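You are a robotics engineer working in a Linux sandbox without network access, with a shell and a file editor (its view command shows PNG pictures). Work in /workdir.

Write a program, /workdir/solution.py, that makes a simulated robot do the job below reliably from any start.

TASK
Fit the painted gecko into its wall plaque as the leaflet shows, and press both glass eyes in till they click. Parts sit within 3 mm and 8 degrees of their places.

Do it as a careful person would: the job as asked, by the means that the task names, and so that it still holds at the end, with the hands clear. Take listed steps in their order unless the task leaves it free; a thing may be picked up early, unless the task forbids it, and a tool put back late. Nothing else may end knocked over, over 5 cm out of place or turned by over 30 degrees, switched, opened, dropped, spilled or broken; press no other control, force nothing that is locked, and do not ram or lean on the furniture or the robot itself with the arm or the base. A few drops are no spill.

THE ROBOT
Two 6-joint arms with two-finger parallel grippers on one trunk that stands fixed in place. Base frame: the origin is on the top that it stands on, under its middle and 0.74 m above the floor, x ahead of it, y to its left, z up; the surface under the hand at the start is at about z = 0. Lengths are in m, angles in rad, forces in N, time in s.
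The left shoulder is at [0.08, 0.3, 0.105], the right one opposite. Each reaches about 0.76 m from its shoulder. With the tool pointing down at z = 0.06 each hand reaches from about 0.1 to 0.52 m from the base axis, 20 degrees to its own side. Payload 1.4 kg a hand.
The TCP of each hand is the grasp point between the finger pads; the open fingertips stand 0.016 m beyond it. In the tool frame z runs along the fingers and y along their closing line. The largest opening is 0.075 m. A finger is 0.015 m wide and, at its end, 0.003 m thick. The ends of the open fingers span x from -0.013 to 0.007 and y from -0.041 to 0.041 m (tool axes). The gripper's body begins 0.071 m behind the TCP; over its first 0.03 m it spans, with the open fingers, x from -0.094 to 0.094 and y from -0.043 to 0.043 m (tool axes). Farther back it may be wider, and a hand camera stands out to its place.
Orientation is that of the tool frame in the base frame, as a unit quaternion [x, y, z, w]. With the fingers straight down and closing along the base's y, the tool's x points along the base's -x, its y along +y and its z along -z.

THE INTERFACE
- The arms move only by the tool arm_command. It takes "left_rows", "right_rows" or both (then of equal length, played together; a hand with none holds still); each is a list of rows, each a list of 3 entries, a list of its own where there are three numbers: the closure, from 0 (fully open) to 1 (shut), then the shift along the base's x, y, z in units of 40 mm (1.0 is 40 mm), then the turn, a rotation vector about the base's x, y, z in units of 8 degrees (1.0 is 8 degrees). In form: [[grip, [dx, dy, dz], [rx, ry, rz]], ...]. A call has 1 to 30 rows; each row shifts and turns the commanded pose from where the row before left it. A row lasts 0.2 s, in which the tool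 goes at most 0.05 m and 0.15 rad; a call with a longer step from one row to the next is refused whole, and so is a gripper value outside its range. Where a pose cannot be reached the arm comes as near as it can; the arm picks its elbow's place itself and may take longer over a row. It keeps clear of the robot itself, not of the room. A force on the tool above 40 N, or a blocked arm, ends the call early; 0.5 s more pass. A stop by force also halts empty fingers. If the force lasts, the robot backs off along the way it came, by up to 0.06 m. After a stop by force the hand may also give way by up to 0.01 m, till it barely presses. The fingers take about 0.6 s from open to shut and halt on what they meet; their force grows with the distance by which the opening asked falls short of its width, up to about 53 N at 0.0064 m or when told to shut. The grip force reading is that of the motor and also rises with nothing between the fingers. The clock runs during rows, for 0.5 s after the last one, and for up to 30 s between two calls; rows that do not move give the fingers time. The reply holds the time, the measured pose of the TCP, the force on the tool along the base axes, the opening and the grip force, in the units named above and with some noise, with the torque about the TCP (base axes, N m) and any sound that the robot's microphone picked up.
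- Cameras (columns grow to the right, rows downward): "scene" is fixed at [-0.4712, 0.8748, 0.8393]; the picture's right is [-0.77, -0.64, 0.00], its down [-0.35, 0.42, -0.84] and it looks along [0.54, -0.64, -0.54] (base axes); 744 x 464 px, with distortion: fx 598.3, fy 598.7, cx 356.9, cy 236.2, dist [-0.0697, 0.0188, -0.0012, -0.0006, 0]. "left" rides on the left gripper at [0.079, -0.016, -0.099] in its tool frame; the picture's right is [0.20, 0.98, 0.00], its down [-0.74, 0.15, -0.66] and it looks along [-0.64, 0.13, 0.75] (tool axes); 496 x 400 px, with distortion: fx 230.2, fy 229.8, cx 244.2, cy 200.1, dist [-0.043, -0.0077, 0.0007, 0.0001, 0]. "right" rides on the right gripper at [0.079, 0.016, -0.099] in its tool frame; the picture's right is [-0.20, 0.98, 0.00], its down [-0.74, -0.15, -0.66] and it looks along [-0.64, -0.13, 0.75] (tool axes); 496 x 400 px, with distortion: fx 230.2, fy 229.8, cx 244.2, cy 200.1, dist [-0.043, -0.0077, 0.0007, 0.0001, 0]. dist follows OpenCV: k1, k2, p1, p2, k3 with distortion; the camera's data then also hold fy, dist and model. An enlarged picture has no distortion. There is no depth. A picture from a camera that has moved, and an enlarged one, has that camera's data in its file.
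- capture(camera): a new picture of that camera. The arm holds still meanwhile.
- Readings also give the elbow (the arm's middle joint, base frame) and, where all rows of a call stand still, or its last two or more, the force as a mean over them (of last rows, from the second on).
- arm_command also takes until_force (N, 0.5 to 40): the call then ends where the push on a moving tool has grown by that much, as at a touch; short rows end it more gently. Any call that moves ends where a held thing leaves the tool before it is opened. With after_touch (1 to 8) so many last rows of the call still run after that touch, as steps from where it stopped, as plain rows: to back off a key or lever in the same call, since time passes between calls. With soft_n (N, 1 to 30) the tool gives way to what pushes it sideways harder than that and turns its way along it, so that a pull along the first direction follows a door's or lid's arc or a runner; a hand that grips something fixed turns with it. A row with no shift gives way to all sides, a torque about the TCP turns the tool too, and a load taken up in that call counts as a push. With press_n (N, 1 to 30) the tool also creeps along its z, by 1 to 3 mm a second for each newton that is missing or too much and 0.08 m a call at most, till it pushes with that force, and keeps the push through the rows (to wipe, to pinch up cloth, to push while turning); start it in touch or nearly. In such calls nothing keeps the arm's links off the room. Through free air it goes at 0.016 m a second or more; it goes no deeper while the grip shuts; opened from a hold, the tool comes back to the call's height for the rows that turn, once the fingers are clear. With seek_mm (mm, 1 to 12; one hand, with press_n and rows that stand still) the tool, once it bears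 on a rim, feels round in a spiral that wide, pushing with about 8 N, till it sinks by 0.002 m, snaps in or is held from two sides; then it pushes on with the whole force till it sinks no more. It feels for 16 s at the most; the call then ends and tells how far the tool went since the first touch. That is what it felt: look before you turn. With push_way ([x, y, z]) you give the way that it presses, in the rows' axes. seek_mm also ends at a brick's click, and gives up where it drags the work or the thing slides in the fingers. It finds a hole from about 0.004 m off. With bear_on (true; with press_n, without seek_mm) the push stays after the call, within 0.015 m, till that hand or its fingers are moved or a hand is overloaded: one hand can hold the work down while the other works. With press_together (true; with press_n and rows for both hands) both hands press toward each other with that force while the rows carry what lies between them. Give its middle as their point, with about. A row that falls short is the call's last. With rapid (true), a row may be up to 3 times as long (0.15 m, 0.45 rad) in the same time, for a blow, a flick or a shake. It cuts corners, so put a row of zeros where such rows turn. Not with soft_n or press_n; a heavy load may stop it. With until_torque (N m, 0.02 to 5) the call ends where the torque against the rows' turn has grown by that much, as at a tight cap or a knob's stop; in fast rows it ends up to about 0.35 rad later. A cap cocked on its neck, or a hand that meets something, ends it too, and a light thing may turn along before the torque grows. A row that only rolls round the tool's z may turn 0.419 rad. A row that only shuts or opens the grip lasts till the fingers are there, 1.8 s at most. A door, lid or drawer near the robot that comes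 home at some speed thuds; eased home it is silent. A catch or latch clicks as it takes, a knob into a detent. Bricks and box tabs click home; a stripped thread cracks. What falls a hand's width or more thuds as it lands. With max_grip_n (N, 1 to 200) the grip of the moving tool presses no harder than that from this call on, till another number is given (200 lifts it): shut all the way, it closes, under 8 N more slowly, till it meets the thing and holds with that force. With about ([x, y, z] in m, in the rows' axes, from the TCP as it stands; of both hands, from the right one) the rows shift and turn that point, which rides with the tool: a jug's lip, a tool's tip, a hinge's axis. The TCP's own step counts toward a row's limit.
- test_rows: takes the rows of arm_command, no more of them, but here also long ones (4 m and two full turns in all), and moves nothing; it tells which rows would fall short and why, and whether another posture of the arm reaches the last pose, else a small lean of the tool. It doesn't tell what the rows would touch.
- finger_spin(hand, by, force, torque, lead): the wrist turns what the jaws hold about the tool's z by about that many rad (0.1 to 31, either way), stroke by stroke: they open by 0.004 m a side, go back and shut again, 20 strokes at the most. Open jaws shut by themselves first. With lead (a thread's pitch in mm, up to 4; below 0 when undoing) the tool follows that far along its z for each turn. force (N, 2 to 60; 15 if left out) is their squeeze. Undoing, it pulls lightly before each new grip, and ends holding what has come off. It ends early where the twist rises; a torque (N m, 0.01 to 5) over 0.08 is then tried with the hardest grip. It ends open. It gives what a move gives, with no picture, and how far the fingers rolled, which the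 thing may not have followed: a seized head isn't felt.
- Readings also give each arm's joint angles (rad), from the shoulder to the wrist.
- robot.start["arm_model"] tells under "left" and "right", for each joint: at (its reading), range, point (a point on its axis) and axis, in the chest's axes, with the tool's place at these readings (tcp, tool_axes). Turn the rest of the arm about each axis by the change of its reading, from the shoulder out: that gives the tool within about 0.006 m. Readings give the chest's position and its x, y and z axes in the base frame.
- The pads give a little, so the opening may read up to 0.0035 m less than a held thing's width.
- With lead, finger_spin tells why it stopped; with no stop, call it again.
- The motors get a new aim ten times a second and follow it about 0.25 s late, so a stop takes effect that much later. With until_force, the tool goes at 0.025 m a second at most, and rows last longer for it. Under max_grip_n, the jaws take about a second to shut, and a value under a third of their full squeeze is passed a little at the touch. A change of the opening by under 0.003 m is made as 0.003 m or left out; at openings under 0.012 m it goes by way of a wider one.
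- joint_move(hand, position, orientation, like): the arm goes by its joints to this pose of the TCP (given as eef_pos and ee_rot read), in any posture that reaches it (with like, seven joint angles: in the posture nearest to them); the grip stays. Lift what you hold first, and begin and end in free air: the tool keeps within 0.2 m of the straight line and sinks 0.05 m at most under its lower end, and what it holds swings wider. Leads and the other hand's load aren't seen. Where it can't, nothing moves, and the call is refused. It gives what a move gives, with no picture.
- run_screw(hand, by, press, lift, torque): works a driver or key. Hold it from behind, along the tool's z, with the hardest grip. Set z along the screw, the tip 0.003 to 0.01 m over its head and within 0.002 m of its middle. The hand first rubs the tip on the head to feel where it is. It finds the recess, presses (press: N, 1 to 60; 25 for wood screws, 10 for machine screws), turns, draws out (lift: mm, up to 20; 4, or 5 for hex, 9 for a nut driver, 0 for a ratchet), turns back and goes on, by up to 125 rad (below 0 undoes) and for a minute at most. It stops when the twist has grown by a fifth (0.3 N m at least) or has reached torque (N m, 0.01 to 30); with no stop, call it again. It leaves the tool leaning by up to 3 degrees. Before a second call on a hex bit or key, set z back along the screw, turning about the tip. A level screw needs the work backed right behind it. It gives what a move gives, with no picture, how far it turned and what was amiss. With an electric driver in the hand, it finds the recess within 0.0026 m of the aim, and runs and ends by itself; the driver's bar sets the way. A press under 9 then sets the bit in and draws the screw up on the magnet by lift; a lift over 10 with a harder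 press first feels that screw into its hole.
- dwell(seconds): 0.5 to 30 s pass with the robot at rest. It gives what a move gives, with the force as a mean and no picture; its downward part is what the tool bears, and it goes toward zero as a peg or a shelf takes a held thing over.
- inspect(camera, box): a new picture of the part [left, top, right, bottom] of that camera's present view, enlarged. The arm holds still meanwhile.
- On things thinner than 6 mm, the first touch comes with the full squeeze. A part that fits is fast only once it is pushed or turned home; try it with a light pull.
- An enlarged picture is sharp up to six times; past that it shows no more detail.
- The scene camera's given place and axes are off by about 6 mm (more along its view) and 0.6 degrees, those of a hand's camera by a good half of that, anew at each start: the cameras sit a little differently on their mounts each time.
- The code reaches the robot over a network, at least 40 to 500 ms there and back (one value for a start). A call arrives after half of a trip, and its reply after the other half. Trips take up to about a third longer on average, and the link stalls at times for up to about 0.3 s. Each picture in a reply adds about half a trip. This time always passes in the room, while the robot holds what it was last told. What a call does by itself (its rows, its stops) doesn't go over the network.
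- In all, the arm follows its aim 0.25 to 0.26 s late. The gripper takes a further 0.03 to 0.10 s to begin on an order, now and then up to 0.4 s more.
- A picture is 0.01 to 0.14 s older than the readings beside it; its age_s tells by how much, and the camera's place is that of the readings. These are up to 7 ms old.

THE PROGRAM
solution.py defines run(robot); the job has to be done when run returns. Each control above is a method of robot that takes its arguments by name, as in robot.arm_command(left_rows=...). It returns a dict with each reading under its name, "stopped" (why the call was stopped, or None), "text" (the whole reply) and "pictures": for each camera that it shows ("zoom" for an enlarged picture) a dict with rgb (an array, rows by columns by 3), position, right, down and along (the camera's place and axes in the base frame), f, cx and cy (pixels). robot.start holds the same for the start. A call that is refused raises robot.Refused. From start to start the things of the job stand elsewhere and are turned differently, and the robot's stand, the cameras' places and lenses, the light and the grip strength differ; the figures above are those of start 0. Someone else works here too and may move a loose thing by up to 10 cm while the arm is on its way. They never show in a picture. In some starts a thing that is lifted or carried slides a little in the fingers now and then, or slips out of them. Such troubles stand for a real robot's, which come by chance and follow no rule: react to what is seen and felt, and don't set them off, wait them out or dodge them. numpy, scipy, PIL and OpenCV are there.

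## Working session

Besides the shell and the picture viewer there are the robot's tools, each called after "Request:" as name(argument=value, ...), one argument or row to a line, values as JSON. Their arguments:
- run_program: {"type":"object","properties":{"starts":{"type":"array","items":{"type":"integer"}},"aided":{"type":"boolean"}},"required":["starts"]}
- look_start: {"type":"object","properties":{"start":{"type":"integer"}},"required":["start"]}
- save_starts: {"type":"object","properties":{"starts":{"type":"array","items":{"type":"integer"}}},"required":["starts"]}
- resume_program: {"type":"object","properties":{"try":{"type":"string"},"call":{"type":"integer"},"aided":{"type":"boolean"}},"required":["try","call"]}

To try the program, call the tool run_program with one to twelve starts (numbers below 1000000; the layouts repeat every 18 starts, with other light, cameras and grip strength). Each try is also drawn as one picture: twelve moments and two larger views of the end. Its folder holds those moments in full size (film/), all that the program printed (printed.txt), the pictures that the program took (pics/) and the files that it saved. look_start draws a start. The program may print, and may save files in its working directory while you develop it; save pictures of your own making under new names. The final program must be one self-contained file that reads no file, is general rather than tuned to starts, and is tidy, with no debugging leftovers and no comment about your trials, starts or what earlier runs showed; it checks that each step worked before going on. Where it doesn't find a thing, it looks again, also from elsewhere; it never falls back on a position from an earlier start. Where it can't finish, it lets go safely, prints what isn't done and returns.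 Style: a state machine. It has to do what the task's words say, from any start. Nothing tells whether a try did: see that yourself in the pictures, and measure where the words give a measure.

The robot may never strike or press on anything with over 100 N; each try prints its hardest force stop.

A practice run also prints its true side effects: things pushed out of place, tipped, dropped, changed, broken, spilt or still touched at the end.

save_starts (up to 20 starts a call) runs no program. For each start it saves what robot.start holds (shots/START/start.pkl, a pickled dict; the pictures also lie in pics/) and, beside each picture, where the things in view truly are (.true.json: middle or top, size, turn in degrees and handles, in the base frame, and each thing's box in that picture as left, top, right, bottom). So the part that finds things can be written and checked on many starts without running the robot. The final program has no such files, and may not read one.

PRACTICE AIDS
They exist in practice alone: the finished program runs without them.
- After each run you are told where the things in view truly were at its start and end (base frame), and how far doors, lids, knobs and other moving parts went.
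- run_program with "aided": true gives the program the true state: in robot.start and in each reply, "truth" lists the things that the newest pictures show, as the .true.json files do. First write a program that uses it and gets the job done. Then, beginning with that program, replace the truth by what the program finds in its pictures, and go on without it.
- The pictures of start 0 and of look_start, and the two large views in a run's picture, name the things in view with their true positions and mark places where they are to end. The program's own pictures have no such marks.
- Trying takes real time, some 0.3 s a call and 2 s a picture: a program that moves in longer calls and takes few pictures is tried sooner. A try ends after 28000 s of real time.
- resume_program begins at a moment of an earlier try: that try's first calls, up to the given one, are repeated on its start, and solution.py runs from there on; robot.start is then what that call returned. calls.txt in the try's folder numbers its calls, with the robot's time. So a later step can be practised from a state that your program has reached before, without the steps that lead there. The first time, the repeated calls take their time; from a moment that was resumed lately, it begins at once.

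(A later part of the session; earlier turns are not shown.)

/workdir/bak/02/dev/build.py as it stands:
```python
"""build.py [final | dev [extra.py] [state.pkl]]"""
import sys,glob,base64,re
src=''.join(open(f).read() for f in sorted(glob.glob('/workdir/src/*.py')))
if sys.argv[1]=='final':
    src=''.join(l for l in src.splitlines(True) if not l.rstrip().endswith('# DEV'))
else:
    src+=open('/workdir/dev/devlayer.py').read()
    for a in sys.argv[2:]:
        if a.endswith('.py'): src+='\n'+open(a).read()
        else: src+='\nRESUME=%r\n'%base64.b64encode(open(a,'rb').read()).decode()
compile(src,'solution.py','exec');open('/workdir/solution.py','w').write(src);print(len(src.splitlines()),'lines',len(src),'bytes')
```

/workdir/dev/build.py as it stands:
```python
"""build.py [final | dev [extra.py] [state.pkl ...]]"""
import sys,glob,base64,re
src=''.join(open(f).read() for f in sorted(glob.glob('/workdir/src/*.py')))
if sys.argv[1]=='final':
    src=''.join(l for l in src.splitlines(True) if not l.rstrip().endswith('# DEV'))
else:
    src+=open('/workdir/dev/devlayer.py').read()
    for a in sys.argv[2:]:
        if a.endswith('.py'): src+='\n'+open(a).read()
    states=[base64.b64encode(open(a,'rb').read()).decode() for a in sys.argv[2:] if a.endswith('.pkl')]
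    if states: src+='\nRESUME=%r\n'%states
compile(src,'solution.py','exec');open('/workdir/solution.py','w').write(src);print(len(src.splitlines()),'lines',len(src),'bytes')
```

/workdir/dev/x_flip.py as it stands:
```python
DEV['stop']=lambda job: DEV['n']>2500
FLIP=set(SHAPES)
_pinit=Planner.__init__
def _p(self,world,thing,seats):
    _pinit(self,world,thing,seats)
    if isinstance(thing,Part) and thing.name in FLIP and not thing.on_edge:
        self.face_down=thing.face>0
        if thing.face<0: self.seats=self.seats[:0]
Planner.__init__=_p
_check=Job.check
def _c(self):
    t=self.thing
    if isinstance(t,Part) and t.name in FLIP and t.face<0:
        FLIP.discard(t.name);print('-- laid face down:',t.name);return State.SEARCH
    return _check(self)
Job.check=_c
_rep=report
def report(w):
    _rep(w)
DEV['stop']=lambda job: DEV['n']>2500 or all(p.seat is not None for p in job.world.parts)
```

Request:
resume_program(
  try="034_start4021",
  call=203,
  aided=true,
)

```text
start 4021: the program ran to its end; ended at 456 s after 170 calls; force stops 0; side effects: none; picture: runs/038_start4021/film.png
truly, at the start (base frame, m): gecko plaque middle [0.378, 0.05, 0.008], turned -88.0 degrees; gecko body middle [0.432, 0.435, 0.018], turned -138.0 degrees; gecko head middle [0.515, -0.339, 0.008], turned -51.0 degrees; thick tail piece middle [0.203, -0.185, 0.012], turned 131.0 degrees; curled tail piece middle [0.22, 0.151, 0.008], turned 20.0 degrees; right front leg middle [0.351, -0.338, 0.018], turned -26.0 degrees; left front leg middle [0.385, 0.304, 0.018], turned -105.0 degrees; right hind leg middle [0.522, 0.31, 0.008], turned 125.0 degrees; left hind leg middle [0.353, -0.206, 0.018], turned -60.0 degrees; glass eye middle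 [0.46, 0.325, 0.021], turned -90.0 degrees; glass eye middle [0.278, 0.493, 0.006], turned -150.0 degrees; left gecko board middle [0.36, 0.345, 0.009], turned -90.0 degrees; right gecko board middle [0.36, -0.245, 0.005], turned -90.0 degrees; gecko leaflet middle [0.626, 0.035, 0.133], turned -87.0 degrees
truly, at the end (base frame, m): gecko plaque middle [0.378, 0.05, 0.008], turned -88.0 degrees; gecko body middle [0.375, 0.08, 0.018], turned -88.0 degrees; gecko head middle [0.38, 0.162, 0.018], turned -88.0 degrees; thick tail piece middle [0.385, -0.016, 0.018], turned -87.0 degrees; curled tail piece middle [0.347, -0.049, 0.018], turned -88.0 degrees; right front leg middle [0.351, -0.338, 0.018], turned -26.0 degrees; left front leg middle [0.385, 0.304, 0.018], turned -105.0 degrees; right hind leg middle [0.522, 0.31, 0.008], turned 125.0 degrees; left hind leg middle [0.353, -0.206, 0.018], turned -60.0 degrees; glass eye middle [0.46, 0.325, 0.021], turned -90.0 degrees; glass eye middle [0.278, 0.493, 0.006], turned -150.0 degrees; right gecko board middle [0.36, -0.245, 0.005], turned -90.0 degrees; gecko leaflet middle [0.626, 0.035, 0.133], turned -87.0 degrees; left gecko board middle [0.36, 0.345, 0.009], turned -90.0 degrees
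body seated
head seated
faces [1, 1, -1, 1, 1, 1, 1, 1]
The thick tail lay face down and has been passed to the other hand.
170 t456 end: calls 170 pics 61 real 354 cpu 46 MB 392 attempts [0 0 1 1 0 0 0 0 0 0]
```

```bash
cd /workdir && cp src/*.py bak/11/ && python3 dev/build.py dev dev/x_flip.py
```

```text
2832 lines 143099 bytes
```

Request:
run_program(
  starts=[5003,5009,5013],
  aided=true,
)

```text
start 5003: the program ran to its end; ended at 1513 s after 1011 calls; force stops 0; side effects: none; picture: runs/039_start5003/film.png
truly, at the start (base frame, m): gecko plaque middle [0.32, 0.05, 0.008], turned -90.0 degrees; gecko body middle [0.5, 0.336, 0.008], turned 131.0 degrees; gecko head middle [0.476, -0.316, 0.008], turned 46.0 degrees; thick tail piece middle [0.132, 0.009, 0.008], turned 106.0 degrees; curled tail piece middle [0.151, 0.215, 0.008], turned -72.0 degrees; right front leg middle [0.395, -0.353, 0.017], turned -79.0 degrees; left front leg middle [0.335, 0.304, 0.018], turned -105.0 degrees; right hind leg middle [0.351, 0.42, 0.018], turned 48.0 degrees; left hind leg middle [0.303, -0.206, 0.018], turned -60.0 degrees; glass eye middle [0.41, 0.325, 0.021], turned -90.0 degrees; glass eye middle [0.177, 0.126, 0.006], turned 45.0 degrees; left gecko board middle [0.31, 0.345, 0.009], turned -90.0 degrees; right gecko board middle [0.31, -0.245, 0.005], turned -90.0 degrees; gecko leaflet middle [0.566, 0.044, 0.133], turned -89.0 degrees
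truly, at the end (base frame, m): gecko plaque middle [0.32, 0.05, 0.008], turned -90.0 degrees; gecko body middle [0.319, 0.081, 0.018], turned -90.0 degrees; gecko head middle [0.327, 0.161, 0.018], turned -90.0 degrees; thick tail piece middle [0.324, -0.015, 0.018], turned -89.0 degrees; curled tail piece middle [0.283, -0.048, 0.018], turned -89.0 degrees; right front leg middle [0.366, 0.118, 0.018], turned -90.0 degrees; left front leg middle [0.279, 0.137, 0.018], turned -90.0 degrees; right hind leg middle [0.368, 0.039, 0.018], turned -91.0 degrees; left hind leg middle [0.279, 0.03, 0.018], turned -91.0 degrees; glass eye middle [0.177, 0.126, 0.006], turned 45.0 degrees; gecko leaflet middle [0.566, 0.044, 0.133], turned -89.0 degrees; right gecko board middle [0.31, -0.245, 0.005], turned -90.0 degrees; left gecko board middle [0.31, 0.345, 0.009], turned -90.0 degrees
The body lay face down and has been passed to the other hand.
-- laid face down: body
Looking for the body.
The body lay face down and has been passed to the other hand.
The head lay face down and has been passed to the other hand.
-- laid face down: head
Looking for the head.
The head lay face down and has been passed to the other hand.
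The thick tail lay face down and has been passed to the other hand.
-- laid face down: thick tail
Looking for the thick tail.
The thick tail lay face down and has been passed to the other hand.
The curled tail lay face down and has been passed to the other hand.
-- laid face down: curled tail
Looking for the curled tail.
The curled tail lay face down and has been passed to the other hand.
The left front leg lay face down and has been passed to the other hand.
-- laid face down: left front leg
Looking for the left front leg.
The left front leg lay face down and has been passed to the other hand.
The right front leg lay face down and has been passed to the other hand.
-- laid face down: right front leg
Looking for the right front leg.
The right front leg lay face down and has been passed to the other hand.
The left hind leg lay face down and has been passed to the other hand.
-- laid face down: left hind leg
Looking for the left hind leg.
The left hind leg lay face down and has been passed to the other hand.
The right hind leg lay face down and has been passed to the other hand.
-- laid face down: right hind leg
Looking for the right hind leg.
The right hind leg lay face down and has been passed to the other hand.
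965 t1465 REGAIN right hind leg 0.0155
The right hind leg has not gone in yet.
1011 t1513 end: calls 1011 pics 261 real 2595 cpu 335 MB 397 attempts [2 2 2 2 2 2 2 4 0 0]

start 5009: the program ran to its end; ended at 1746 s after 1159 calls; force stops 0; side effects: none; picture: runs/039_start5009/film.png
truly, at the start (base frame, m): gecko plaque middle [0.302, 0.012, 0.008], turned -94.0 degrees; gecko body middle [0.384, 0.425, 0.015], turned -82.0 degrees; gecko head middle [0.408, -0.271, 0.018], turned -111.0 degrees; thick tail piece middle [0.233, -0.407, 0.017], turned 92.0 degrees; curled tail piece middle [0.158, 0.222, 0.014], turned -75.0 degrees; right front leg middle [0.307, -0.4, 0.018], turned 106.0 degrees; left front leg middle [0.335, 0.254, 0.018], turned -105.0 degrees; right hind leg middle [0.173, 0.386, 0.015], turned 56.0 degrees; left hind leg middle [0.303, -0.256, 0.018], turned -60.0 degrees; glass eye middle [0.41, 0.275, 0.021], turned -90.0 degrees; glass eye middle [0.441, -0.024, 0.006], turned 109.0 degrees; left gecko board middle [0.31, 0.295, 0.009], turned -90.0 degrees; right gecko board middle [0.31, -0.295, 0.005], turned -90.0 degrees; gecko leaflet middle [0.567, 0.035, 0.133], turned -91.0 degrees
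truly, at the end (base frame, m): gecko plaque middle [0.302, 0.012, 0.008], turned -94.0 degrees; gecko body middle [0.303, 0.042, 0.018], turned -94.0 degrees; gecko head middle [0.317, 0.122, 0.018], turned -94.0 degrees; thick tail piece middle [0.301, -0.054, 0.018], turned -94.0 degrees; curled tail piece middle [0.259, -0.082, 0.018], turned -94.0 degrees; right front leg middle [0.353, 0.076, 0.018], turned -94.0 degrees; left front leg middle [0.266, 0.102, 0.018], turned -94.0 degrees; right hind leg middle [0.35, -0.003, 0.018], turned -94.0 degrees; left hind leg middle [0.26, -0.004, 0.018], turned -94.0 degrees; glass eye middle [0.41, 0.275, 0.021], turned -90.0 degrees; glass eye middle [0.441, -0.024, 0.006], turned 109.0 degrees; gecko leaflet middle [0.567, 0.035, 0.133], turned -91.0 degrees; left gecko board middle [0.31, 0.295, 0.009], turned -90.0 degrees; right gecko board middle [0.31, -0.295, 0.005], turned -90.0 degrees
The body lay face down and has been passed to the other hand.
-- laid face down: body
Looking for the body.
The body lay face down and has been passed to the other hand.
The head lay face down and has been passed to the other hand.
-- laid face down: head
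Looking for the head.
257 t362 REGAIN head 0.0000
The head has slipped out of the fingers.
Looking for the head.
The head lay face down and has been passed to the other hand.
The thick tail lay face down and has been passed to the other hand.
-- laid face down: thick tail
Looking for the thick tail.
The thick tail lay face down and has been passed to the other hand.
The fingers have missed the curled tail.
The curled tail lay face down and has been passed to the other hand.
-- laid face down: curled tail
Looking for the curled tail.
The curled tail lay face down and has been passed to the other hand.
The left front leg lay face down and has been passed to the other hand.
608 t919 REGAIN left front leg 0.0000
The left front leg has slipped out of the fingers.
Looking for the left front leg.
The left front leg lay face down and has been passed to the other hand.
-- laid face down: left front leg
Looking for the left front leg.
The left front leg lay face down and has been passed to the other hand.
744 t1105 TAPS left front leg left 10
The right front leg lay face down and has been passed to the other hand.
-- laid face down: right front leg
Looking for the right front leg.
827 t1244 REGAIN right front leg 0.0000
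The right front leg has slipped out of the fingers.
Looking for the right front leg.
The right front leg lay face down and has been passed to the other hand.
The left hind leg lay face down and has been passed to the other hand.
-- laid face down: left hind leg
Looking for the left hind leg.
962 t1455 REGAIN left hind leg 0.0000
The left hind leg has slipped out of the fingers.
Looking for the left hind leg.
The left hind leg lay face down and has been passed to the other hand.
The right hind leg lay face down and has been passed to the other hand.
-- laid face down: right hind leg
Looking for the right hind leg.
The right hind leg lay face down and has been passed to the other hand.
1159 t1746 end: calls 1159 pics 291 real 3043 cpu 384 MB 396 attempts [2 3 2 3 3 3 4 2 0 0]

start 5013: the program ran to its end; ended at 1660 s after 1013 calls; force stops 0; side effects: none; picture: runs/039_start5013/film.png
truly, at the start (base frame, m): gecko plaque middle [0.329, -0.064, 0.008], turned -88.0 degrees; gecko body middle [0.461, 0.309, 0.013], turned -87.0 degrees; gecko head middle [0.468, -0.394, 0.012], turned -150.0 degrees; thick tail piece middle [0.178, -0.206, 0.008], turned 82.0 degrees; curled tail piece middle [0.322, 0.384, 0.008], turned 37.0 degrees; right front leg middle [0.392, -0.487, 0.008], turned 63.0 degrees; left front leg middle [0.335, 0.204, 0.018], turned -105.0 degrees; right hind leg middle [0.146, 0.141, 0.008], turned 88.0 degrees; left hind leg middle [0.303, -0.306, 0.018], turned -60.0 degrees; glass eye middle [0.41, 0.225, 0.021], turned -90.0 degrees; glass eye middle [0.454, 0.1, 0.006], turned -77.0 degrees; left gecko board middle [0.31, 0.245, 0.009], turned -90.0 degrees; right gecko board middle [0.31, -0.345, 0.005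], turned -90.0 degrees; gecko leaflet middle [0.564, -0.063, 0.133], turned -89.0 degrees
truly, at the end (base frame, m): gecko plaque middle [0.328, -0.064, 0.008], turned -88.0 degrees; gecko body middle [0.325, -0.033, 0.018], turned -88.0 degrees; gecko head middle [0.33, 0.048, 0.018], turned -88.0 degrees; thick tail piece middle [0.334, -0.129, 0.018], turned -88.0 degrees; curled tail piece middle [0.295, -0.162, 0.018], turned -88.0 degrees; right front leg middle [0.372, 0.005, 0.018], turned -88.0 degrees; left front leg middle [0.284, 0.022, 0.018], turned -88.0 degrees; right hind leg middle [0.377, -0.072, 0.018], turned -88.0 degrees; left hind leg middle [0.288, -0.085, 0.018], turned -89.0 degrees; glass eye middle [0.41, 0.225, 0.021], turned -90.0 degrees; glass eye middle [0.454, 0.1, 0.006], turned -77.0 degrees; gecko leaflet middle [0.564, -0.063, 0.133], turned -89.0 degrees; right gecko board middle [0.31, -0.345, 0.005], turned -90.0 degrees; left gecko board middle [0.31, 0.245, 0.009], turned -90.0 degrees
The body lay face down and has been passed to the other hand.
-- laid face down: body
Looking for the body.
The body lay face down and has been passed to the other hand.
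The fingers have missed the head.
The head lay face down and has been passed to the other hand.
-- laid face down: head
Looking for the head.
The head lay face down and has been passed to the other hand.
The thick tail lay face down and has been passed to the other hand.
-- laid face down: thick tail
Looking for the thick tail.
The thick tail lay face down and has been passed to the other hand.
The curled tail lay face down and has been passed to the other hand.
-- laid face down: curled tail
Looking for the curled tail.
The curled tail lay face down and has been passed to the other hand.
534 t888 REGAIN curled tail 0.0134
The curled tail has not gone in yet.
The left front leg lay face down and has been passed to the other hand.
-- laid face down: left front leg
Looking for the left front leg.
The left front leg lay face down and has been passed to the other hand.
The right front leg lay face down and has been passed to the other hand.
-- laid face down: right front leg
Looking for the right front leg.
The right front leg lay face down and has been passed to the other hand.
The left hind leg lay face down and has been passed to the other hand.
-- laid face down: left hind leg
Looking for the left hind leg.
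The left hind leg lay face down and has been passed to the other hand.
The right hind leg lay face down and has been passed to the other hand.
-- laid face down: right hind leg
Looking for the right hind leg.
The right hind leg lay face down and has been passed to the other hand.
1013 t1660 end: calls 1013 pics 252 real 2767 cpu 309 MB 397 attempts [2 3 2 3 2 2 2 2 0 0]
```

```bash
cd /workdir && python3 dev/build.py final && python3 dev/lint.py; md5sum solution.py; diff bak/10/solution_final.py solution.py | grep '^[<>]' | cut -c1-125 | grep '^>' | cut -c3-; awk 'length>120' solution.py | wc -l; grep -n "DEV\|note(\|show(\|open(\|pickle" solution.py
```

```text
2662 lines 132224 bytes
unused ['__init__', 'align', 'approach', 'back_off', 'calibrate', 'carry', 'choose', 'give_up', 'grasp', 'insert', 'meet', 'prepare', 'regain', 'release', 'retreat', 'set_down', 'survey', 'take_over', 'verify']
undefined top cant
ca5d5fb45f737b00017e91a94326f09e  solution.py
OVER = pose(rot_x(np.pi))  # between the frames of a part's two faces
        self.place = pose(position=(*millimetres(SHAPES[name][0])[0], BOARD))
        self.on_edge = False  # whether it stood on its side when it was last seen at rest
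        self.take_shape(1)

    def take_shape(self, face):
        """Let the front (1) or the back (-1) be the top of the part's frame. The back has the same dots."""
        _, outline, dots = map(millimetres, SHAPES[self.name])
        self.face, self.outline = face, outline[::face] * (1, face)
        self.dots, self.radii = dots[:, :2] * (1, face), dots[:, 2]
    def turn_frame_over(self):
        self.take_shape(-self.face)
        self.pose = self.pose @ OVER

    def other_side(self):
        twin = copy.copy(self)
        twin.turn_frame_over()
        return twin

    def find(self, view, pixels):
        """Recognise the part; a missing one also by its back, if that is beyond doubt."""
        for face in (1, -1) if self.pose is None else (self.face,):
            self.take_shape(face)
            fit = self.recognise(view, pixels)
            if fit and (face > 0 or fit.shares[0] > 0.9):
                return fit
        return None

STANDOFF = 0.08  # from how far the hands come and go when a part is passed between them
    taking: Grip = None  # with which the other hand is to take the thing over there
    for rank, (x, y, angle, width) in enumerate(millimetres(GRIPS[part.name]) * (1, part.face, part.face, 1)):
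def meetings(giver):
    """Poses in the air between the arms at which a part has its top towards one of them."""
    yaw, tilt = grid((-20, 0, 20), (70, 90, 110)).T * DEG
    places = pose(rot_z(yaw) @ rot_x(-giver.side * tilt), grid((0.24, 0.32), (0,), (0.09, 0.13))[:, None])
    return (places[:, :, None] @ yaws(18)).reshape(-1, 4, 4)


def hindrance(giver, giving, taking):
    """The cost of two hands' nearness with grips on a part's back and front."""
    tools = (giving.tool, OVER @ taking.tool)
    first, second = (apply(tool, np.vstack([finger_points(grip.width + gap) for gap in (0, 0.008, 0.016)]))
                     for tool, grip in zip(tools, (giving, taking)))
    fingers = KDTree(first).query(second)[0].min()
    first, second = (apply(tool, BALLS[:, :3] * (1, side, 1)) for tool, side in zip(tools, (giver.side, -giver.side)))
    bodies = (norm(first[:, None] - second) - BALLS[:, 3:] - BALLS[:, 3]).min()
    return (np.interp(fingers, (0.004, 0.008, 0.015), (3, 0.6, 0), left=np.inf)
            + np.interp(bodies, (0.005, 0.03), (2, 0), left=np.inf))


        self.face_down = isinstance(thing, Part) and thing.face < 0
        elif thing.on_edge:
        for hand in () if self.face_down else self.world.hands:
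    def facing(self, hand, goals, grip):
        """The cost of a hand's poses at meetings, and at their standoff."""
        return sum(self.stance(hand, goals @ raised(grip.tool, distance), grip) for distance in (0, STANDOFF))

    @cached_property
    def takings(self):
        """For each giving hand, the other's grips on the part's front and their costs at every meeting."""
        grips = [grip for grip in part_grips(self.thing.other_side()) if grip.cost < 1.5]
        return {giver: [(grip, self.facing(taker, meetings(giver) @ OVER, grip)
                         + grip.cost + min(self.fitting(taker, grip)[0], DETOUR + 3)) for grip in grips]
                for giver, taker in itertools.permutations(self.world.hands)}

    def passing(self, hand, grip):
        """The best move to a meeting at which the other hand turns a part over by taking its front."""
        goals, grips = meetings(hand), [taking for taking, _ in self.takings[hand]]
        costs = np.array([costs + hindrance(hand, grip, taking) for taking, costs in self.takings[hand]])
        costs += self.facing(hand, goals, grip) + grip.fitting_cost
        which, best = np.unravel_index(costs.argmin(), costs.shape)
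        return Move(costs.min(), hand, grip, goals[best], False, taking=grips[which])

        move = self.passing(hand, grip) if self.face_down else Move(cost, hand, grip, goal, True)
        if may_stop and move.cost > DETOUR + 1:
        part.pose, part.on_edge = levelled(T) if tilt_of(T) < 3 * DEG else T, tilt_of(T) > 60 * DEG
        if part.on_edge and part.face < 0:
            part.turn_frame_over()
                fit = part.find(view, dots) if part.seat is None else None
    def measure_offered(self, hand, front):
        """Look at the front of a part that the other hand holds out. False if it is not there."""
        view = hand.look(apply(front.pose, front.corners), 0.03)
        lens, guess = view.pose, inv(view.pose) @ front.pose
        view.pose = front.resting @ inv(guess)  # as if it lay on the table
        fit = front.follow(view, guess, 0.012)
        if fit:
            front.pose = lens @ fit.M
        return fit is not None

    MEET = auto()
    TAKE_OVER = auto()
    BACK_OFF = auto()
        edgewise = thing in world.parts and thing.on_edge  # then it shows nothing to measure from above
        if arrived and self.shut(hand, move.grip, pick, move.gap):
    def shut(self, hand, grip, pick, gap):
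            hand.open_to(grip.width + max(excess, 0) + 2 * gap)
        """Bring the thing over its place; if this grip cannot fit it, to the other hand or over a free spot."""
                return State.ALIGN if move.final else State.MEET if move.taking else State.SET_DOWN

    # Turning over a part that lay face down

    def other_hand(self):
        return next(hand for hand in self.world.hands if hand is not self.hand)

    def meet(self):
        """Bring the other hand before the front of the part."""
        world, taker, grip = self.world, self.other_hand(), self.move.taking
        if self.hand.empty():
            return State.REGAIN
        world.measure_held(self.hand, 0.02)
        taker.opening = min(grip.width + 0.014, WIDEST)
        far, near = (self.thing.pose @ OVER @ raised(grip.tool, distance) for distance in (STANDOFF, 0.02))
        return State.TAKE_OVER if world.go(taker, far, [near]) else State.BACK_OFF

    def take_over(self):
        """Close in by what the taking hand's camera shows; open the giving hand once the other holds."""
        world, part, giver, taker = self.world, self.thing, self.hand, self.other_hand()
        grip, front = self.move.taking, part.other_side()
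        for distance in (0.045, 0.02, 0.012, 0):
            if not world.measure_offered(taker, front):
                return State.BACK_OFF
            tool = front.pose @ raised(grip.tool, distance)
            if not taker.move(tool, step=0.008) or taker.settle(tool, 0.0012, 3) > 0.004:
                return State.BACK_OFF
        if giver.empty() or not self.shut(taker, grip, tool, 0.007):
            return State.BACK_OFF
        part.turn_frame_over()
        giver.held, taker.held, self.hand, self.move.grip = None, part, taker, grip
        giver.open_to(giver.width() + 0.012)
        giver.nudge(-STANDOFF * front.pose[:3, 2], step=0.01)
        giver.open_to(WIDEST)
        world.measure_held(taker, 0.02)
        print(f"The {part.name} lay face down and has been passed to the other hand.")
        return State.CARRY

    def back_off(self):
        """Part the hands after a meeting has failed."""
        taker, move = self.other_hand(), self.move
        gap = norm(apply(inv(self.thing.pose @ OVER), taker.tool()[:3, 3]) - move.taking.tool[:3, 3])
        if gap < STANDOFF:
            taker.nudge((gap - STANDOFF) * self.thing.pose[:3, 2], step=0.01)
        taker.open_to(WIDEST)
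        self.world.park(taker)
        self.world.setbacks.append((self.hand, move.goal @ move.grip.tool, 3))
        move.grip.fitting_cost += 2
        return State.CARRY
0
```

```bash
cd /workdir && cp src/*.py bak/11/ && cp solution.py bak/11/solution_final.py && md5sum solution.py
```

```text
ca5d5fb45f737b00017e91a94326f09e  solution.py
```

Request:
run_program(
  starts=[6012,6013,6014,6015,6016,6017,6018,6019,6020],
)

```text
start 6012: the program ran to its end; ended at 643 s after 476 calls; force stops 0; side effects: none; picture: runs/040_start6012/film.png
truly, at the start (base frame, m): gecko plaque middle [0.325, -0.056, 0.008], turned -91.0 degrees; gecko body middle [0.383, 0.351, 0.018], turned -159.0 degrees; gecko head middle [0.175, -0.214, 0.008], turned -130.0 degrees; thick tail piece middle [0.251, -0.444, 0.018], turned -141.0 degrees; curled tail piece middle [0.24, 0.282, 0.018], turned 66.0 degrees; right front leg middle [0.42, -0.377, 0.018], turned -9.0 degrees; left front leg middle [0.335, 0.204, 0.018], turned -105.0 degrees; right hind leg middle [0.458, 0.26, 0.014], turned -96.0 degrees; left hind leg middle [0.299, -0.304, 0.018], turned -60.0 degrees; glass eye middle [0.41, 0.225, 0.021], turned -90.0 degrees; glass eye middle [0.279, 0.397, 0.006], turned -8.0 degrees; left gecko board middle [0.31, 0.245, 0.009], turned -90.0 degrees; right gecko board middle [0.306, -0.343, 0.005], turned -90.0 degrees; gecko leaflet middle [0.565, -0.034, 0.133], turned -91.0 degrees
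truly, at the end (base frame, m): gecko plaque middle [0.325, -0.055, 0.008], turned -91.0 degrees; gecko body middle [0.324, -0.025, 0.018], turned -90.0 degrees; gecko head middle [0.334, 0.056, 0.018], turned -92.0 degrees; thick tail piece middle [0.328, -0.122, 0.018], turned -90.0 degrees; curled tail piece middle [0.288, -0.153, 0.018], turned -90.0 degrees; right front leg middle [0.372, 0.012, 0.018], turned -91.0 degrees; left front leg middle [0.285, 0.032, 0.018], turned -90.0 degrees; right hind leg middle [0.374, -0.067, 0.018], turned -91.0 degrees; left hind leg middle [0.284, -0.074, 0.018], turned -91.0 degrees; glass eye middle [0.346, 0.055, 0.029], turned -172.0 degrees; right gecko board middle [0.306, -0.343, 0.005], turned -90.0 degrees; left gecko board middle [0.31, 0.245, 0.009], turned -90.0 degrees
The eye is set on its socket.
The eye has clicked home.
The eye is set on its socket.
The eye has clicked home.
Done: both eyes are home, and every part sits within 0.8 mm and 0.8 degrees of its place.

start 6013: the program ran to its end; ended at 702 s after 555 calls; force stops 0; side effects: none; picture: runs/040_start6013/film.png
truly, at the start (base frame, m): gecko plaque middle [0.32, 0.0, 0.008], turned -90.0 degrees; gecko body middle [0.305, 0.388, 0.018], turned 85.0 degrees; gecko head middle [0.175, -0.194, 0.016], turned -43.0 degrees; thick tail piece middle [0.174, -0.418, 0.008], turned -8.0 degrees; curled tail piece middle [0.162, 0.198, 0.014], turned 155.0 degrees; right front leg middle [0.358, -0.377, 0.018], turned -157.0 degrees; left front leg middle [0.335, 0.254, 0.018], turned -105.0 degrees; right hind leg middle [0.2, 0.305, 0.018], turned -136.0 degrees; left hind leg middle [0.303, -0.256, 0.018], turned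 -60.0 degrees; glass eye middle [0.41, 0.275, 0.021], turned -90.0 degrees; glass eye middle [0.189, 0.43, 0.006], turned -39.0 degrees; left gecko board middle [0.31, 0.295, 0.009], turned -90.0 degrees; right gecko board middle [0.31, -0.295, 0.005], turned -90.0 degrees; gecko leaflet middle [0.572, -0.023, 0.133], turned -91.0 degrees
truly, at the end (base frame, m): gecko plaque middle [0.32, 0.0, 0.008], turned -90.0 degrees; gecko body middle [0.318, 0.03, 0.018], turned -90.0 degrees; gecko head middle [0.326, 0.112, 0.018], turned -91.0 degrees; thick tail piece middle [0.323, -0.066, 0.018], turned -90.0 degrees; curled tail piece middle [0.283, -0.098, 0.018], turned -91.0 degrees; right front leg middle [0.366, 0.068, 0.018], turned -90.0 degrees; left front leg middle [0.278, 0.087, 0.018], turned -90.0 degrees; right hind leg middle [0.369, -0.01, 0.018], turned -90.0 degrees; left hind leg middle [0.279, -0.02, 0.018], turned -90.0 degrees; glass eye middle [0.317, 0.112, 0.029], turned 82.0 degrees; glass eye middle [0.338, 0.111, 0.029], turned 176.0 degrees; left gecko board middle [0.31, 0.295, 0.009], turned -90.0 degrees; right gecko board middle [0.31, -0.295, 0.005], turned -90.0 degrees
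Looking for the curled tail.
Looking for the curled tail.
Looking for the curled tail.
The eye is set on its socket.
The eye has not clicked yet.
The eye has clicked home.
The eye is set on its socket.
The eye has clicked home.
Done: both eyes are home, and every part sits within 0.8 mm and 0.8 degrees of its place.

start 6014: the program ran to its end; ended at 787 s after 471 calls; force stops 0; side effects: none; picture: runs/040_start6014/film.png
truly, at the start (base frame, m): gecko plaque middle [0.379, -0.045, 0.008], turned -92.0 degrees; gecko body middle [0.266, 0.23, 0.018], turned -143.0 degrees; gecko head middle [0.45, -0.364, 0.018], turned 112.0 degrees; thick tail piece middle [0.333, -0.434, 0.018], turned 106.0 degrees; curled tail piece middle [0.285, 0.375, 0.008], turned 158.0 degrees; right front leg middle [0.532, -0.343, 0.008], turned -159.0 degrees; left front leg middle [0.385, 0.204, 0.018], turned -105.0 degrees; right hind leg middle [0.528, 0.298, 0.008], turned 32.0 degrees; left hind leg middle [0.353, -0.306, 0.018], turned -60.0 degrees; glass eye middle [0.46, 0.225, 0.021], turned -90.0 degrees; glass eye middle [0.515, 0.455, 0.006], turned -99.0 degrees; left gecko board middle [0.36, 0.245, 0.009], turned -90.0 degrees; right gecko board middle [0.36, -0.345, 0.005], turned -90.0 degrees; gecko leaflet middle [0.623, -0.022, 0.133], turned -92.0 degrees
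truly, at the end (base frame, m): gecko plaque middle [0.38, -0.045, 0.008], turned -92.0 degrees; gecko body middle [0.379, -0.014, 0.018], turned -93.0 degrees; gecko head middle [0.391, 0.067, 0.018], turned -91.0 degrees; thick tail piece middle [0.381, -0.11, 0.018], turned -91.0 degrees; curled tail piece middle [0.34, -0.141, 0.018], turned -93.0 degrees; right front leg middle [0.428, 0.022, 0.018], turned -92.0 degrees; left front leg middle [0.341, 0.044, 0.018], turned -92.0 degrees; right hind leg middle [0.428, -0.057, 0.018], turned -92.0 degrees; left hind leg middle [0.339, -0.062, 0.018], turned -92.0 degrees; glass eye middle [0.402, 0.066, 0.029], turned 52.0 degrees; right gecko board middle [0.36, -0.345, 0.005], turned -90.0 degrees
The eye is set on its socket.
The eye has clicked home.
The eye is set on its socket.
The eye has clicked home.
Done: both eyes are home, and every part sits within 1.0 mm and 1.0 degrees of its place.

start 6015: the program ran to its end; ended at 690 s after 554 calls; force stops 0; side effects: none; picture: runs/040_start6015/film.png
truly, at the start (base frame, m): gecko plaque middle [0.375, -0.057, 0.008], turned -89.0 degrees; gecko body middle [0.493, 0.282, 0.018], turned 176.0 degrees; gecko head middle [0.516, -0.452, 0.008], turned 65.0 degrees; thick tail piece middle [0.235, -0.404, 0.018], turned -122.0 degrees; curled tail piece middle [0.244, 0.293, 0.018], turned 4.0 degrees; right front leg middle [0.198, -0.313, 0.008], turned -59.0 degrees; left front leg middle [0.385, 0.204, 0.018], turned -105.0 degrees; right hind leg middle [0.253, 0.388, 0.008], turned -51.0 degrees; left hind leg middle [0.353, -0.306, 0.018], turned -60.0 degrees; glass eye middle [0.46, 0.225, 0.021], turned -90.0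 degrees; glass eye middle [0.304, 0.184, 0.016], turned 64.0 degrees; left gecko board middle [0.36, 0.245, 0.009], turned -90.0 degrees; right gecko board middle [0.36, -0.345, 0.005], turned -90.0 degrees; gecko leaflet middle [0.633, -0.039, 0.133], turned -90.0 degrees
truly, at the end (base frame, m): gecko plaque middle [0.375, -0.057, 0.008], turned -89.0 degrees; gecko body middle [0.373, -0.026, 0.018], turned -90.0 degrees; gecko head middle [0.381, 0.055, 0.018], turned -88.0 degrees; thick tail piece middle [0.379, -0.122, 0.018], turned -90.0 degrees; curled tail piece middle [0.34, -0.154, 0.018], turned -89.0 degrees; right front leg middle [0.421, 0.011, 0.018], turned -89.0 degrees; left front leg middle [0.333, 0.03, 0.018], turned -89.0 degrees; right hind leg middle [0.423, -0.067, 0.018], turned -89.0 degrees; left hind leg middle [0.335, -0.077, 0.018], turned -89.0 degrees; glass eye middle [0.393, 0.055, 0.029], turned 73.0 degrees; glass eye middle [0.372, 0.055, 0.029], turned 177.0 degrees; right gecko board middle [0.36, -0.345, 0.005], turned -90.0 degrees; left gecko board middle [0.36, 0.245, 0.009], turned -90.0 degrees
The eye is set on its socket.
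The eye has clicked home.
The eye is set on its socket.
The eye has clicked home.
Done: both eyes are home, and every part sits within 1.4 mm and 1.4 degrees of its place.

start 6016: the program ran to its end; ended at 705 s after 605 calls; force stops 0; side effects: none; picture: runs/040_start6016/film.png
truly, at the start (base frame, m): gecko plaque middle [0.37, 0.0, 0.008], turned -90.0 degrees; gecko body middle [0.356, 0.396, 0.018], turned 98.0 degrees; gecko head middle [0.189, -0.352, 0.008], turned -135.0 degrees; thick tail piece middle [0.449, -0.202, 0.018], turned -3.0 degrees; curled tail piece middle [0.304, 0.263, 0.018], turned 101.0 degrees; right front leg middle [0.352, -0.369, 0.018], turned -164.0 degrees; left front leg middle [0.385, 0.254, 0.018], turned -105.0 degrees; right hind leg middle [0.274, 0.394, 0.018], turned -91.0 degrees; left hind leg middle [0.353, -0.256, 0.018], turned -60.0 degrees; glass eye middle [0.46, 0.275, 0.021], turned -90.0 degrees; glass eye middle [0.442, 0.17, 0.006], turned -31.0 degrees; right gecko board middle [0.36, -0.295, 0.005], turned -90.0 degrees; left gecko board middle [0.36, 0.295, 0.009], turned -90.0 degrees; gecko leaflet middle [0.614, 0.014, 0.133], turned -93.0 degrees
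truly, at the end (base frame, m): gecko plaque middle [0.37, 0.0, 0.008], turned -90.0 degrees; gecko body middle [0.368, 0.031, 0.018], turned -90.0 degrees; gecko head middle [0.377, 0.112, 0.018], turned -90.0 degrees; thick tail piece middle [0.374, -0.065, 0.018], turned -88.0 degrees; curled tail piece middle [0.334, -0.097, 0.018], turned -90.0 degrees; right front leg middle [0.416, 0.067, 0.018], turned -90.0 degrees; left front leg middle [0.328, 0.087, 0.018], turned -90.0 degrees; right hind leg middle [0.419, -0.011, 0.018], turned -90.0 degrees; left hind leg middle [0.329, -0.02, 0.018], turned -89.0 degrees; glass eye middle [0.368, 0.111, 0.029], turned -115.0 degrees; glass eye middle [0.389, 0.111, 0.029], turned 177.0 degrees; right gecko board middle [0.36, -0.295, 0.005], turned -90.0 degrees; left gecko board middle [0.36, 0.295, 0.009], turned -90.0 degrees
Looking for the left front leg.
The eye is set on its socket.
The eye has clicked home.
The eye has not gone in yet.
The eye is set on its socket.
The eye has clicked home.
Done: both eyes are home, and every part sits within 1.3 mm and 0.8 degrees of its place.

start 6017: the program ran to its end; ended at 708 s after 436 calls; force stops 0; side effects: none; picture: runs/040_start6017/film.png
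truly, at the start (base frame, m): gecko plaque middle [0.302, 0.012, 0.008], turned -94.0 degrees; gecko body middle [0.384, 0.425, 0.015], turned -82.0 degrees; gecko head middle [0.408, -0.271, 0.018], turned -111.0 degrees; thick tail piece middle [0.233, -0.407, 0.017], turned 92.0 degrees; curled tail piece middle [0.158, 0.222, 0.014], turned -75.0 degrees; right front leg middle [0.307, -0.4, 0.018], turned 106.0 degrees; left front leg middle [0.335, 0.254, 0.018], turned -105.0 degrees; right hind leg middle [0.173, 0.386, 0.015], turned 56.0 degrees; left hind leg middle [0.303, -0.256, 0.018], turned -60.0 degrees; glass eye middle [0.41, 0.275, 0.021], turned -90.0 degrees; glass eye middle [0.441, -0.024, 0.006], turned 109.0 degrees; left gecko board middle [0.31, 0.295, 0.009], turned -90.0 degrees; right gecko board middle [0.31, -0.295, 0.005], turned -90.0 degrees; gecko leaflet middle [0.567, 0.035, 0.133], turned -91.0 degrees
truly, at the end (base frame, m): gecko plaque middle [0.302, 0.012, 0.008], turned -94.0 degrees; gecko body middle [0.302, 0.042, 0.018], turned -94.0 degrees; gecko head middle [0.317, 0.123, 0.018], turned -94.0 degrees; thick tail piece middle [0.301, -0.054, 0.018], turned -93.0 degrees; curled tail piece middle [0.258, -0.083, 0.018], turned -94.0 degrees; right front leg middle [0.352, 0.077, 0.018], turned -94.0 degrees; left front leg middle [0.266, 0.102, 0.018], turned -94.0 degrees; right hind leg middle [0.35, -0.001, 0.018], turned -95.0 degrees; left hind leg middle [0.26, -0.004, 0.018], turned -94.0 degrees; glass eye middle [0.307, 0.123, 0.029], turned 171.0 degrees; left gecko board middle [0.31, 0.295, 0.009], turned -90.0 degrees; right gecko board middle [0.31, -0.295, 0.005], turned -90.0 degrees
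The eye is set on its socket.
The eye has clicked home.
The eye is set on its socket.
The eye has clicked home.
Done: both eyes are home, and every part sits within 0.8 mm and 1.0 degrees of its place.

start 6018: the program ran to its end; ended at 764 s after 478 calls; force stops 0; side effects: none; picture: runs/040_start6018/film.png
truly, at the start (base frame, m): gecko plaque middle [0.355, 0.042, 0.008], turned -96.0 degrees; gecko body middle [0.187, 0.193, 0.008], turned 84.0 degrees; gecko head middle [0.384, -0.392, 0.008], turned 95.0 degrees; thick tail piece middle [0.241, -0.309, 0.018], turned 135.0 degrees; curled tail piece middle [0.272, 0.342, 0.018], turned 3.0 degrees; right front leg middle [0.465, -0.38, 0.008], turned -55.0 degrees; left front leg middle [0.385, 0.304, 0.018], turned -105.0 degrees; right hind leg middle [0.368, 0.471, 0.013], turned 156.0 degrees; left hind leg middle [0.353, -0.206, 0.018], turned -60.0 degrees; glass eye middle [0.46, 0.325, 0.021], turned -90.0 degrees; glass eye middle [0.277, 0.442, 0.016], turned -13.0 degrees; left gecko board middle [0.36, 0.345, 0.009], turned -90.0 degrees; right gecko board middle [0.36, -0.245, 0.005], turned -90.0 degrees; gecko leaflet middle [0.616, 0.054, 0.133], turned -90.0 degrees
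truly, at the end (base frame, m): gecko plaque middle [0.355, 0.042, 0.008], turned -96.0 degrees; gecko body middle [0.357, 0.073, 0.018], turned -97.0 degrees; gecko head middle [0.373, 0.153, 0.018], turned -95.0 degrees; thick tail piece middle [0.352, -0.023, 0.018], turned -95.0 degrees; curled tail piece middle [0.309, -0.051, 0.018], turned -96.0 degrees; right front leg middle [0.408, 0.105, 0.018], turned -97.0 degrees; left front leg middle [0.323, 0.133, 0.018], turned -97.0 degrees; right hind leg middle [0.402, 0.027, 0.018], turned -96.0 degrees; left hind leg middle [0.312, 0.027, 0.018], turned -96.0 degrees; glass eye middle [0.385, 0.151, 0.029], turned -131.0 degrees; glass eye middle [0.364, 0.153, 0.029], turned -149.0 degrees; left gecko board middle [0.36, 0.345, 0.009], turned -90.0 degrees; right gecko board middle [0.36, -0.245, 0.005], turned -90.0 degrees
Looking for the right hind leg.
The eye is set on its socket.
The eye has clicked home.
The eye is set on its socket.
The eye has clicked home.
Done: both eyes are home, and every part sits within 1.3 mm and 1.8 degrees of its place.

start 6019: the program ran to its end; ended at 816 s after 596 calls; force stops 0; side effects: none; picture: runs/040_start6019/film.png
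truly, at the start (base frame, m): gecko plaque middle [0.378, 0.05, 0.008], turned -88.0 degrees; gecko body middle [0.432, 0.435, 0.018], turned -138.0 degrees; gecko head middle [0.515, -0.339, 0.008], turned -51.0 degrees; curled tail piece middle [0.22, 0.151, 0.008], turned 20.0 degrees; right front leg middle [0.351, -0.338, 0.018], turned -26.0 degrees; left front leg middle [0.385, 0.304, 0.018], turned -105.0 degrees; right hind leg middle [0.522, 0.31, 0.008], turned 125.0 degrees; left hind leg middle [0.353, -0.206, 0.018], turned -60.0 degrees; glass eye middle [0.46, 0.325, 0.021], turned -90.0 degrees; glass eye middle [0.278, 0.493, 0.006], turned -150.0 degrees; left gecko board middle [0.36, 0.345, 0.009], turned -90.0 degrees; right gecko board middle [0.36, -0.245, 0.005], turned -90.0 degrees; gecko leaflet middle [0.626, 0.035, 0.133], turned -87.0 degrees; sage pot middle [0.395, 0.455, -0.251], turned 10.0 degrees
truly, at the end (base frame, m): gecko plaque middle [0.379, 0.05, 0.008], turned -88.0 degrees; gecko body middle [0.376, 0.081, 0.018], turned -88.0 degrees; gecko head middle [0.381, 0.161, 0.018], turned -88.0 degrees; thick tail piece middle [0.385, -0.015, 0.018], turned -87.0 degrees; curled tail piece middle [0.346, -0.048, 0.018], turned -88.0 degrees; right front leg middle [0.422, 0.119, 0.018], turned -87.0 degrees; left front leg middle [0.333, 0.135, 0.018], turned -87.0 degrees; right hind leg middle [0.428, 0.041, 0.018], turned -88.0 degrees; left hind leg middle [0.339, 0.029, 0.018], turned -88.0 degrees; glass eye middle [0.393, 0.161, 0.029], turned -123.0 degrees; glass eye middle [0.372, 0.161, 0.029], turned -173.0 degrees; left gecko board middle [0.36, 0.345, 0.009], turned -90.0 degrees; right gecko board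 middle [0.36, -0.245, 0.005], turned -90.0 degrees
The eye is set on its socket.
The eye has clicked home.
The eye is set on its socket.
The eye has clicked home.
Done: both eyes are home, and every part sits within 1.3 mm and 0.8 degrees of its place.

start 6020: the program ran to its end; ended at 922 s after 583 calls; force stops 0; side effects: none; picture: runs/040_start6020/film.png
truly, at the start (base frame, m): gecko plaque middle [0.351, 0.058, 0.008], turned -90.0 degrees; gecko body middle [0.466, 0.415, 0.018], turned -16.0 degrees; gecko head middle [0.44, -0.151, 0.018], turned -44.0 degrees; curled tail piece middle [0.241, 0.488, 0.008], turned -22.0 degrees; right front leg middle [0.445, -0.328, 0.018], turned -52.0 degrees; left front leg middle [0.385, 0.304, 0.018], turned -105.0 degrees; right hind leg middle [0.19, 0.234, 0.008], turned 11.0 degrees; left hind leg middle [0.353, -0.206, 0.018], turned -60.0 degrees; glass eye middle [0.46, 0.325, 0.021], turned -90.0 degrees; glass eye middle [0.348, 0.133, 0.016], turned 4.0 degrees; left gecko board middle [0.36, 0.345, 0.009], turned -90.0 degrees; right gecko board middle [0.36, -0.245, 0.005], turned -90.0 degrees; gecko leaflet middle [0.61, 0.043, 0.133], turned -91.0 degrees
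truly, at the end (base frame, m): gecko plaque middle [0.351, 0.057, 0.008], turned -90.0 degrees; gecko body middle [0.35, 0.088, 0.018], turned -91.0 degrees; gecko head middle [0.358, 0.169, 0.018], turned -90.0 degrees; thick tail piece middle [0.355, -0.007, 0.018], turned -89.0 degrees; curled tail piece middle [0.314, -0.039, 0.018], turned -90.0 degrees; right front leg middle [0.397, 0.125, 0.018], turned -90.0 degrees; left front leg middle [0.31, 0.144, 0.018], turned -90.0 degrees; right hind leg middle [0.4, 0.046, 0.018], turned -91.0 degrees; left hind leg middle [0.31, 0.037, 0.018], turned -90.0 degrees; glass eye middle [0.37, 0.169, 0.029], turned -115.0 degrees; glass eye middle [0.349, 0.169, 0.029], turned -178.0 degrees; left gecko board middle [0.36, 0.345, 0.009], turned -90.0 degrees
Looking for the thick tail.
The eye is set on its socket.
The eye has clicked home.
The eye is set on its socket.
The eye has clicked home.
Done: both eyes are home, and every part sits within 1.4 mm and 1.1 degrees of its place.
```

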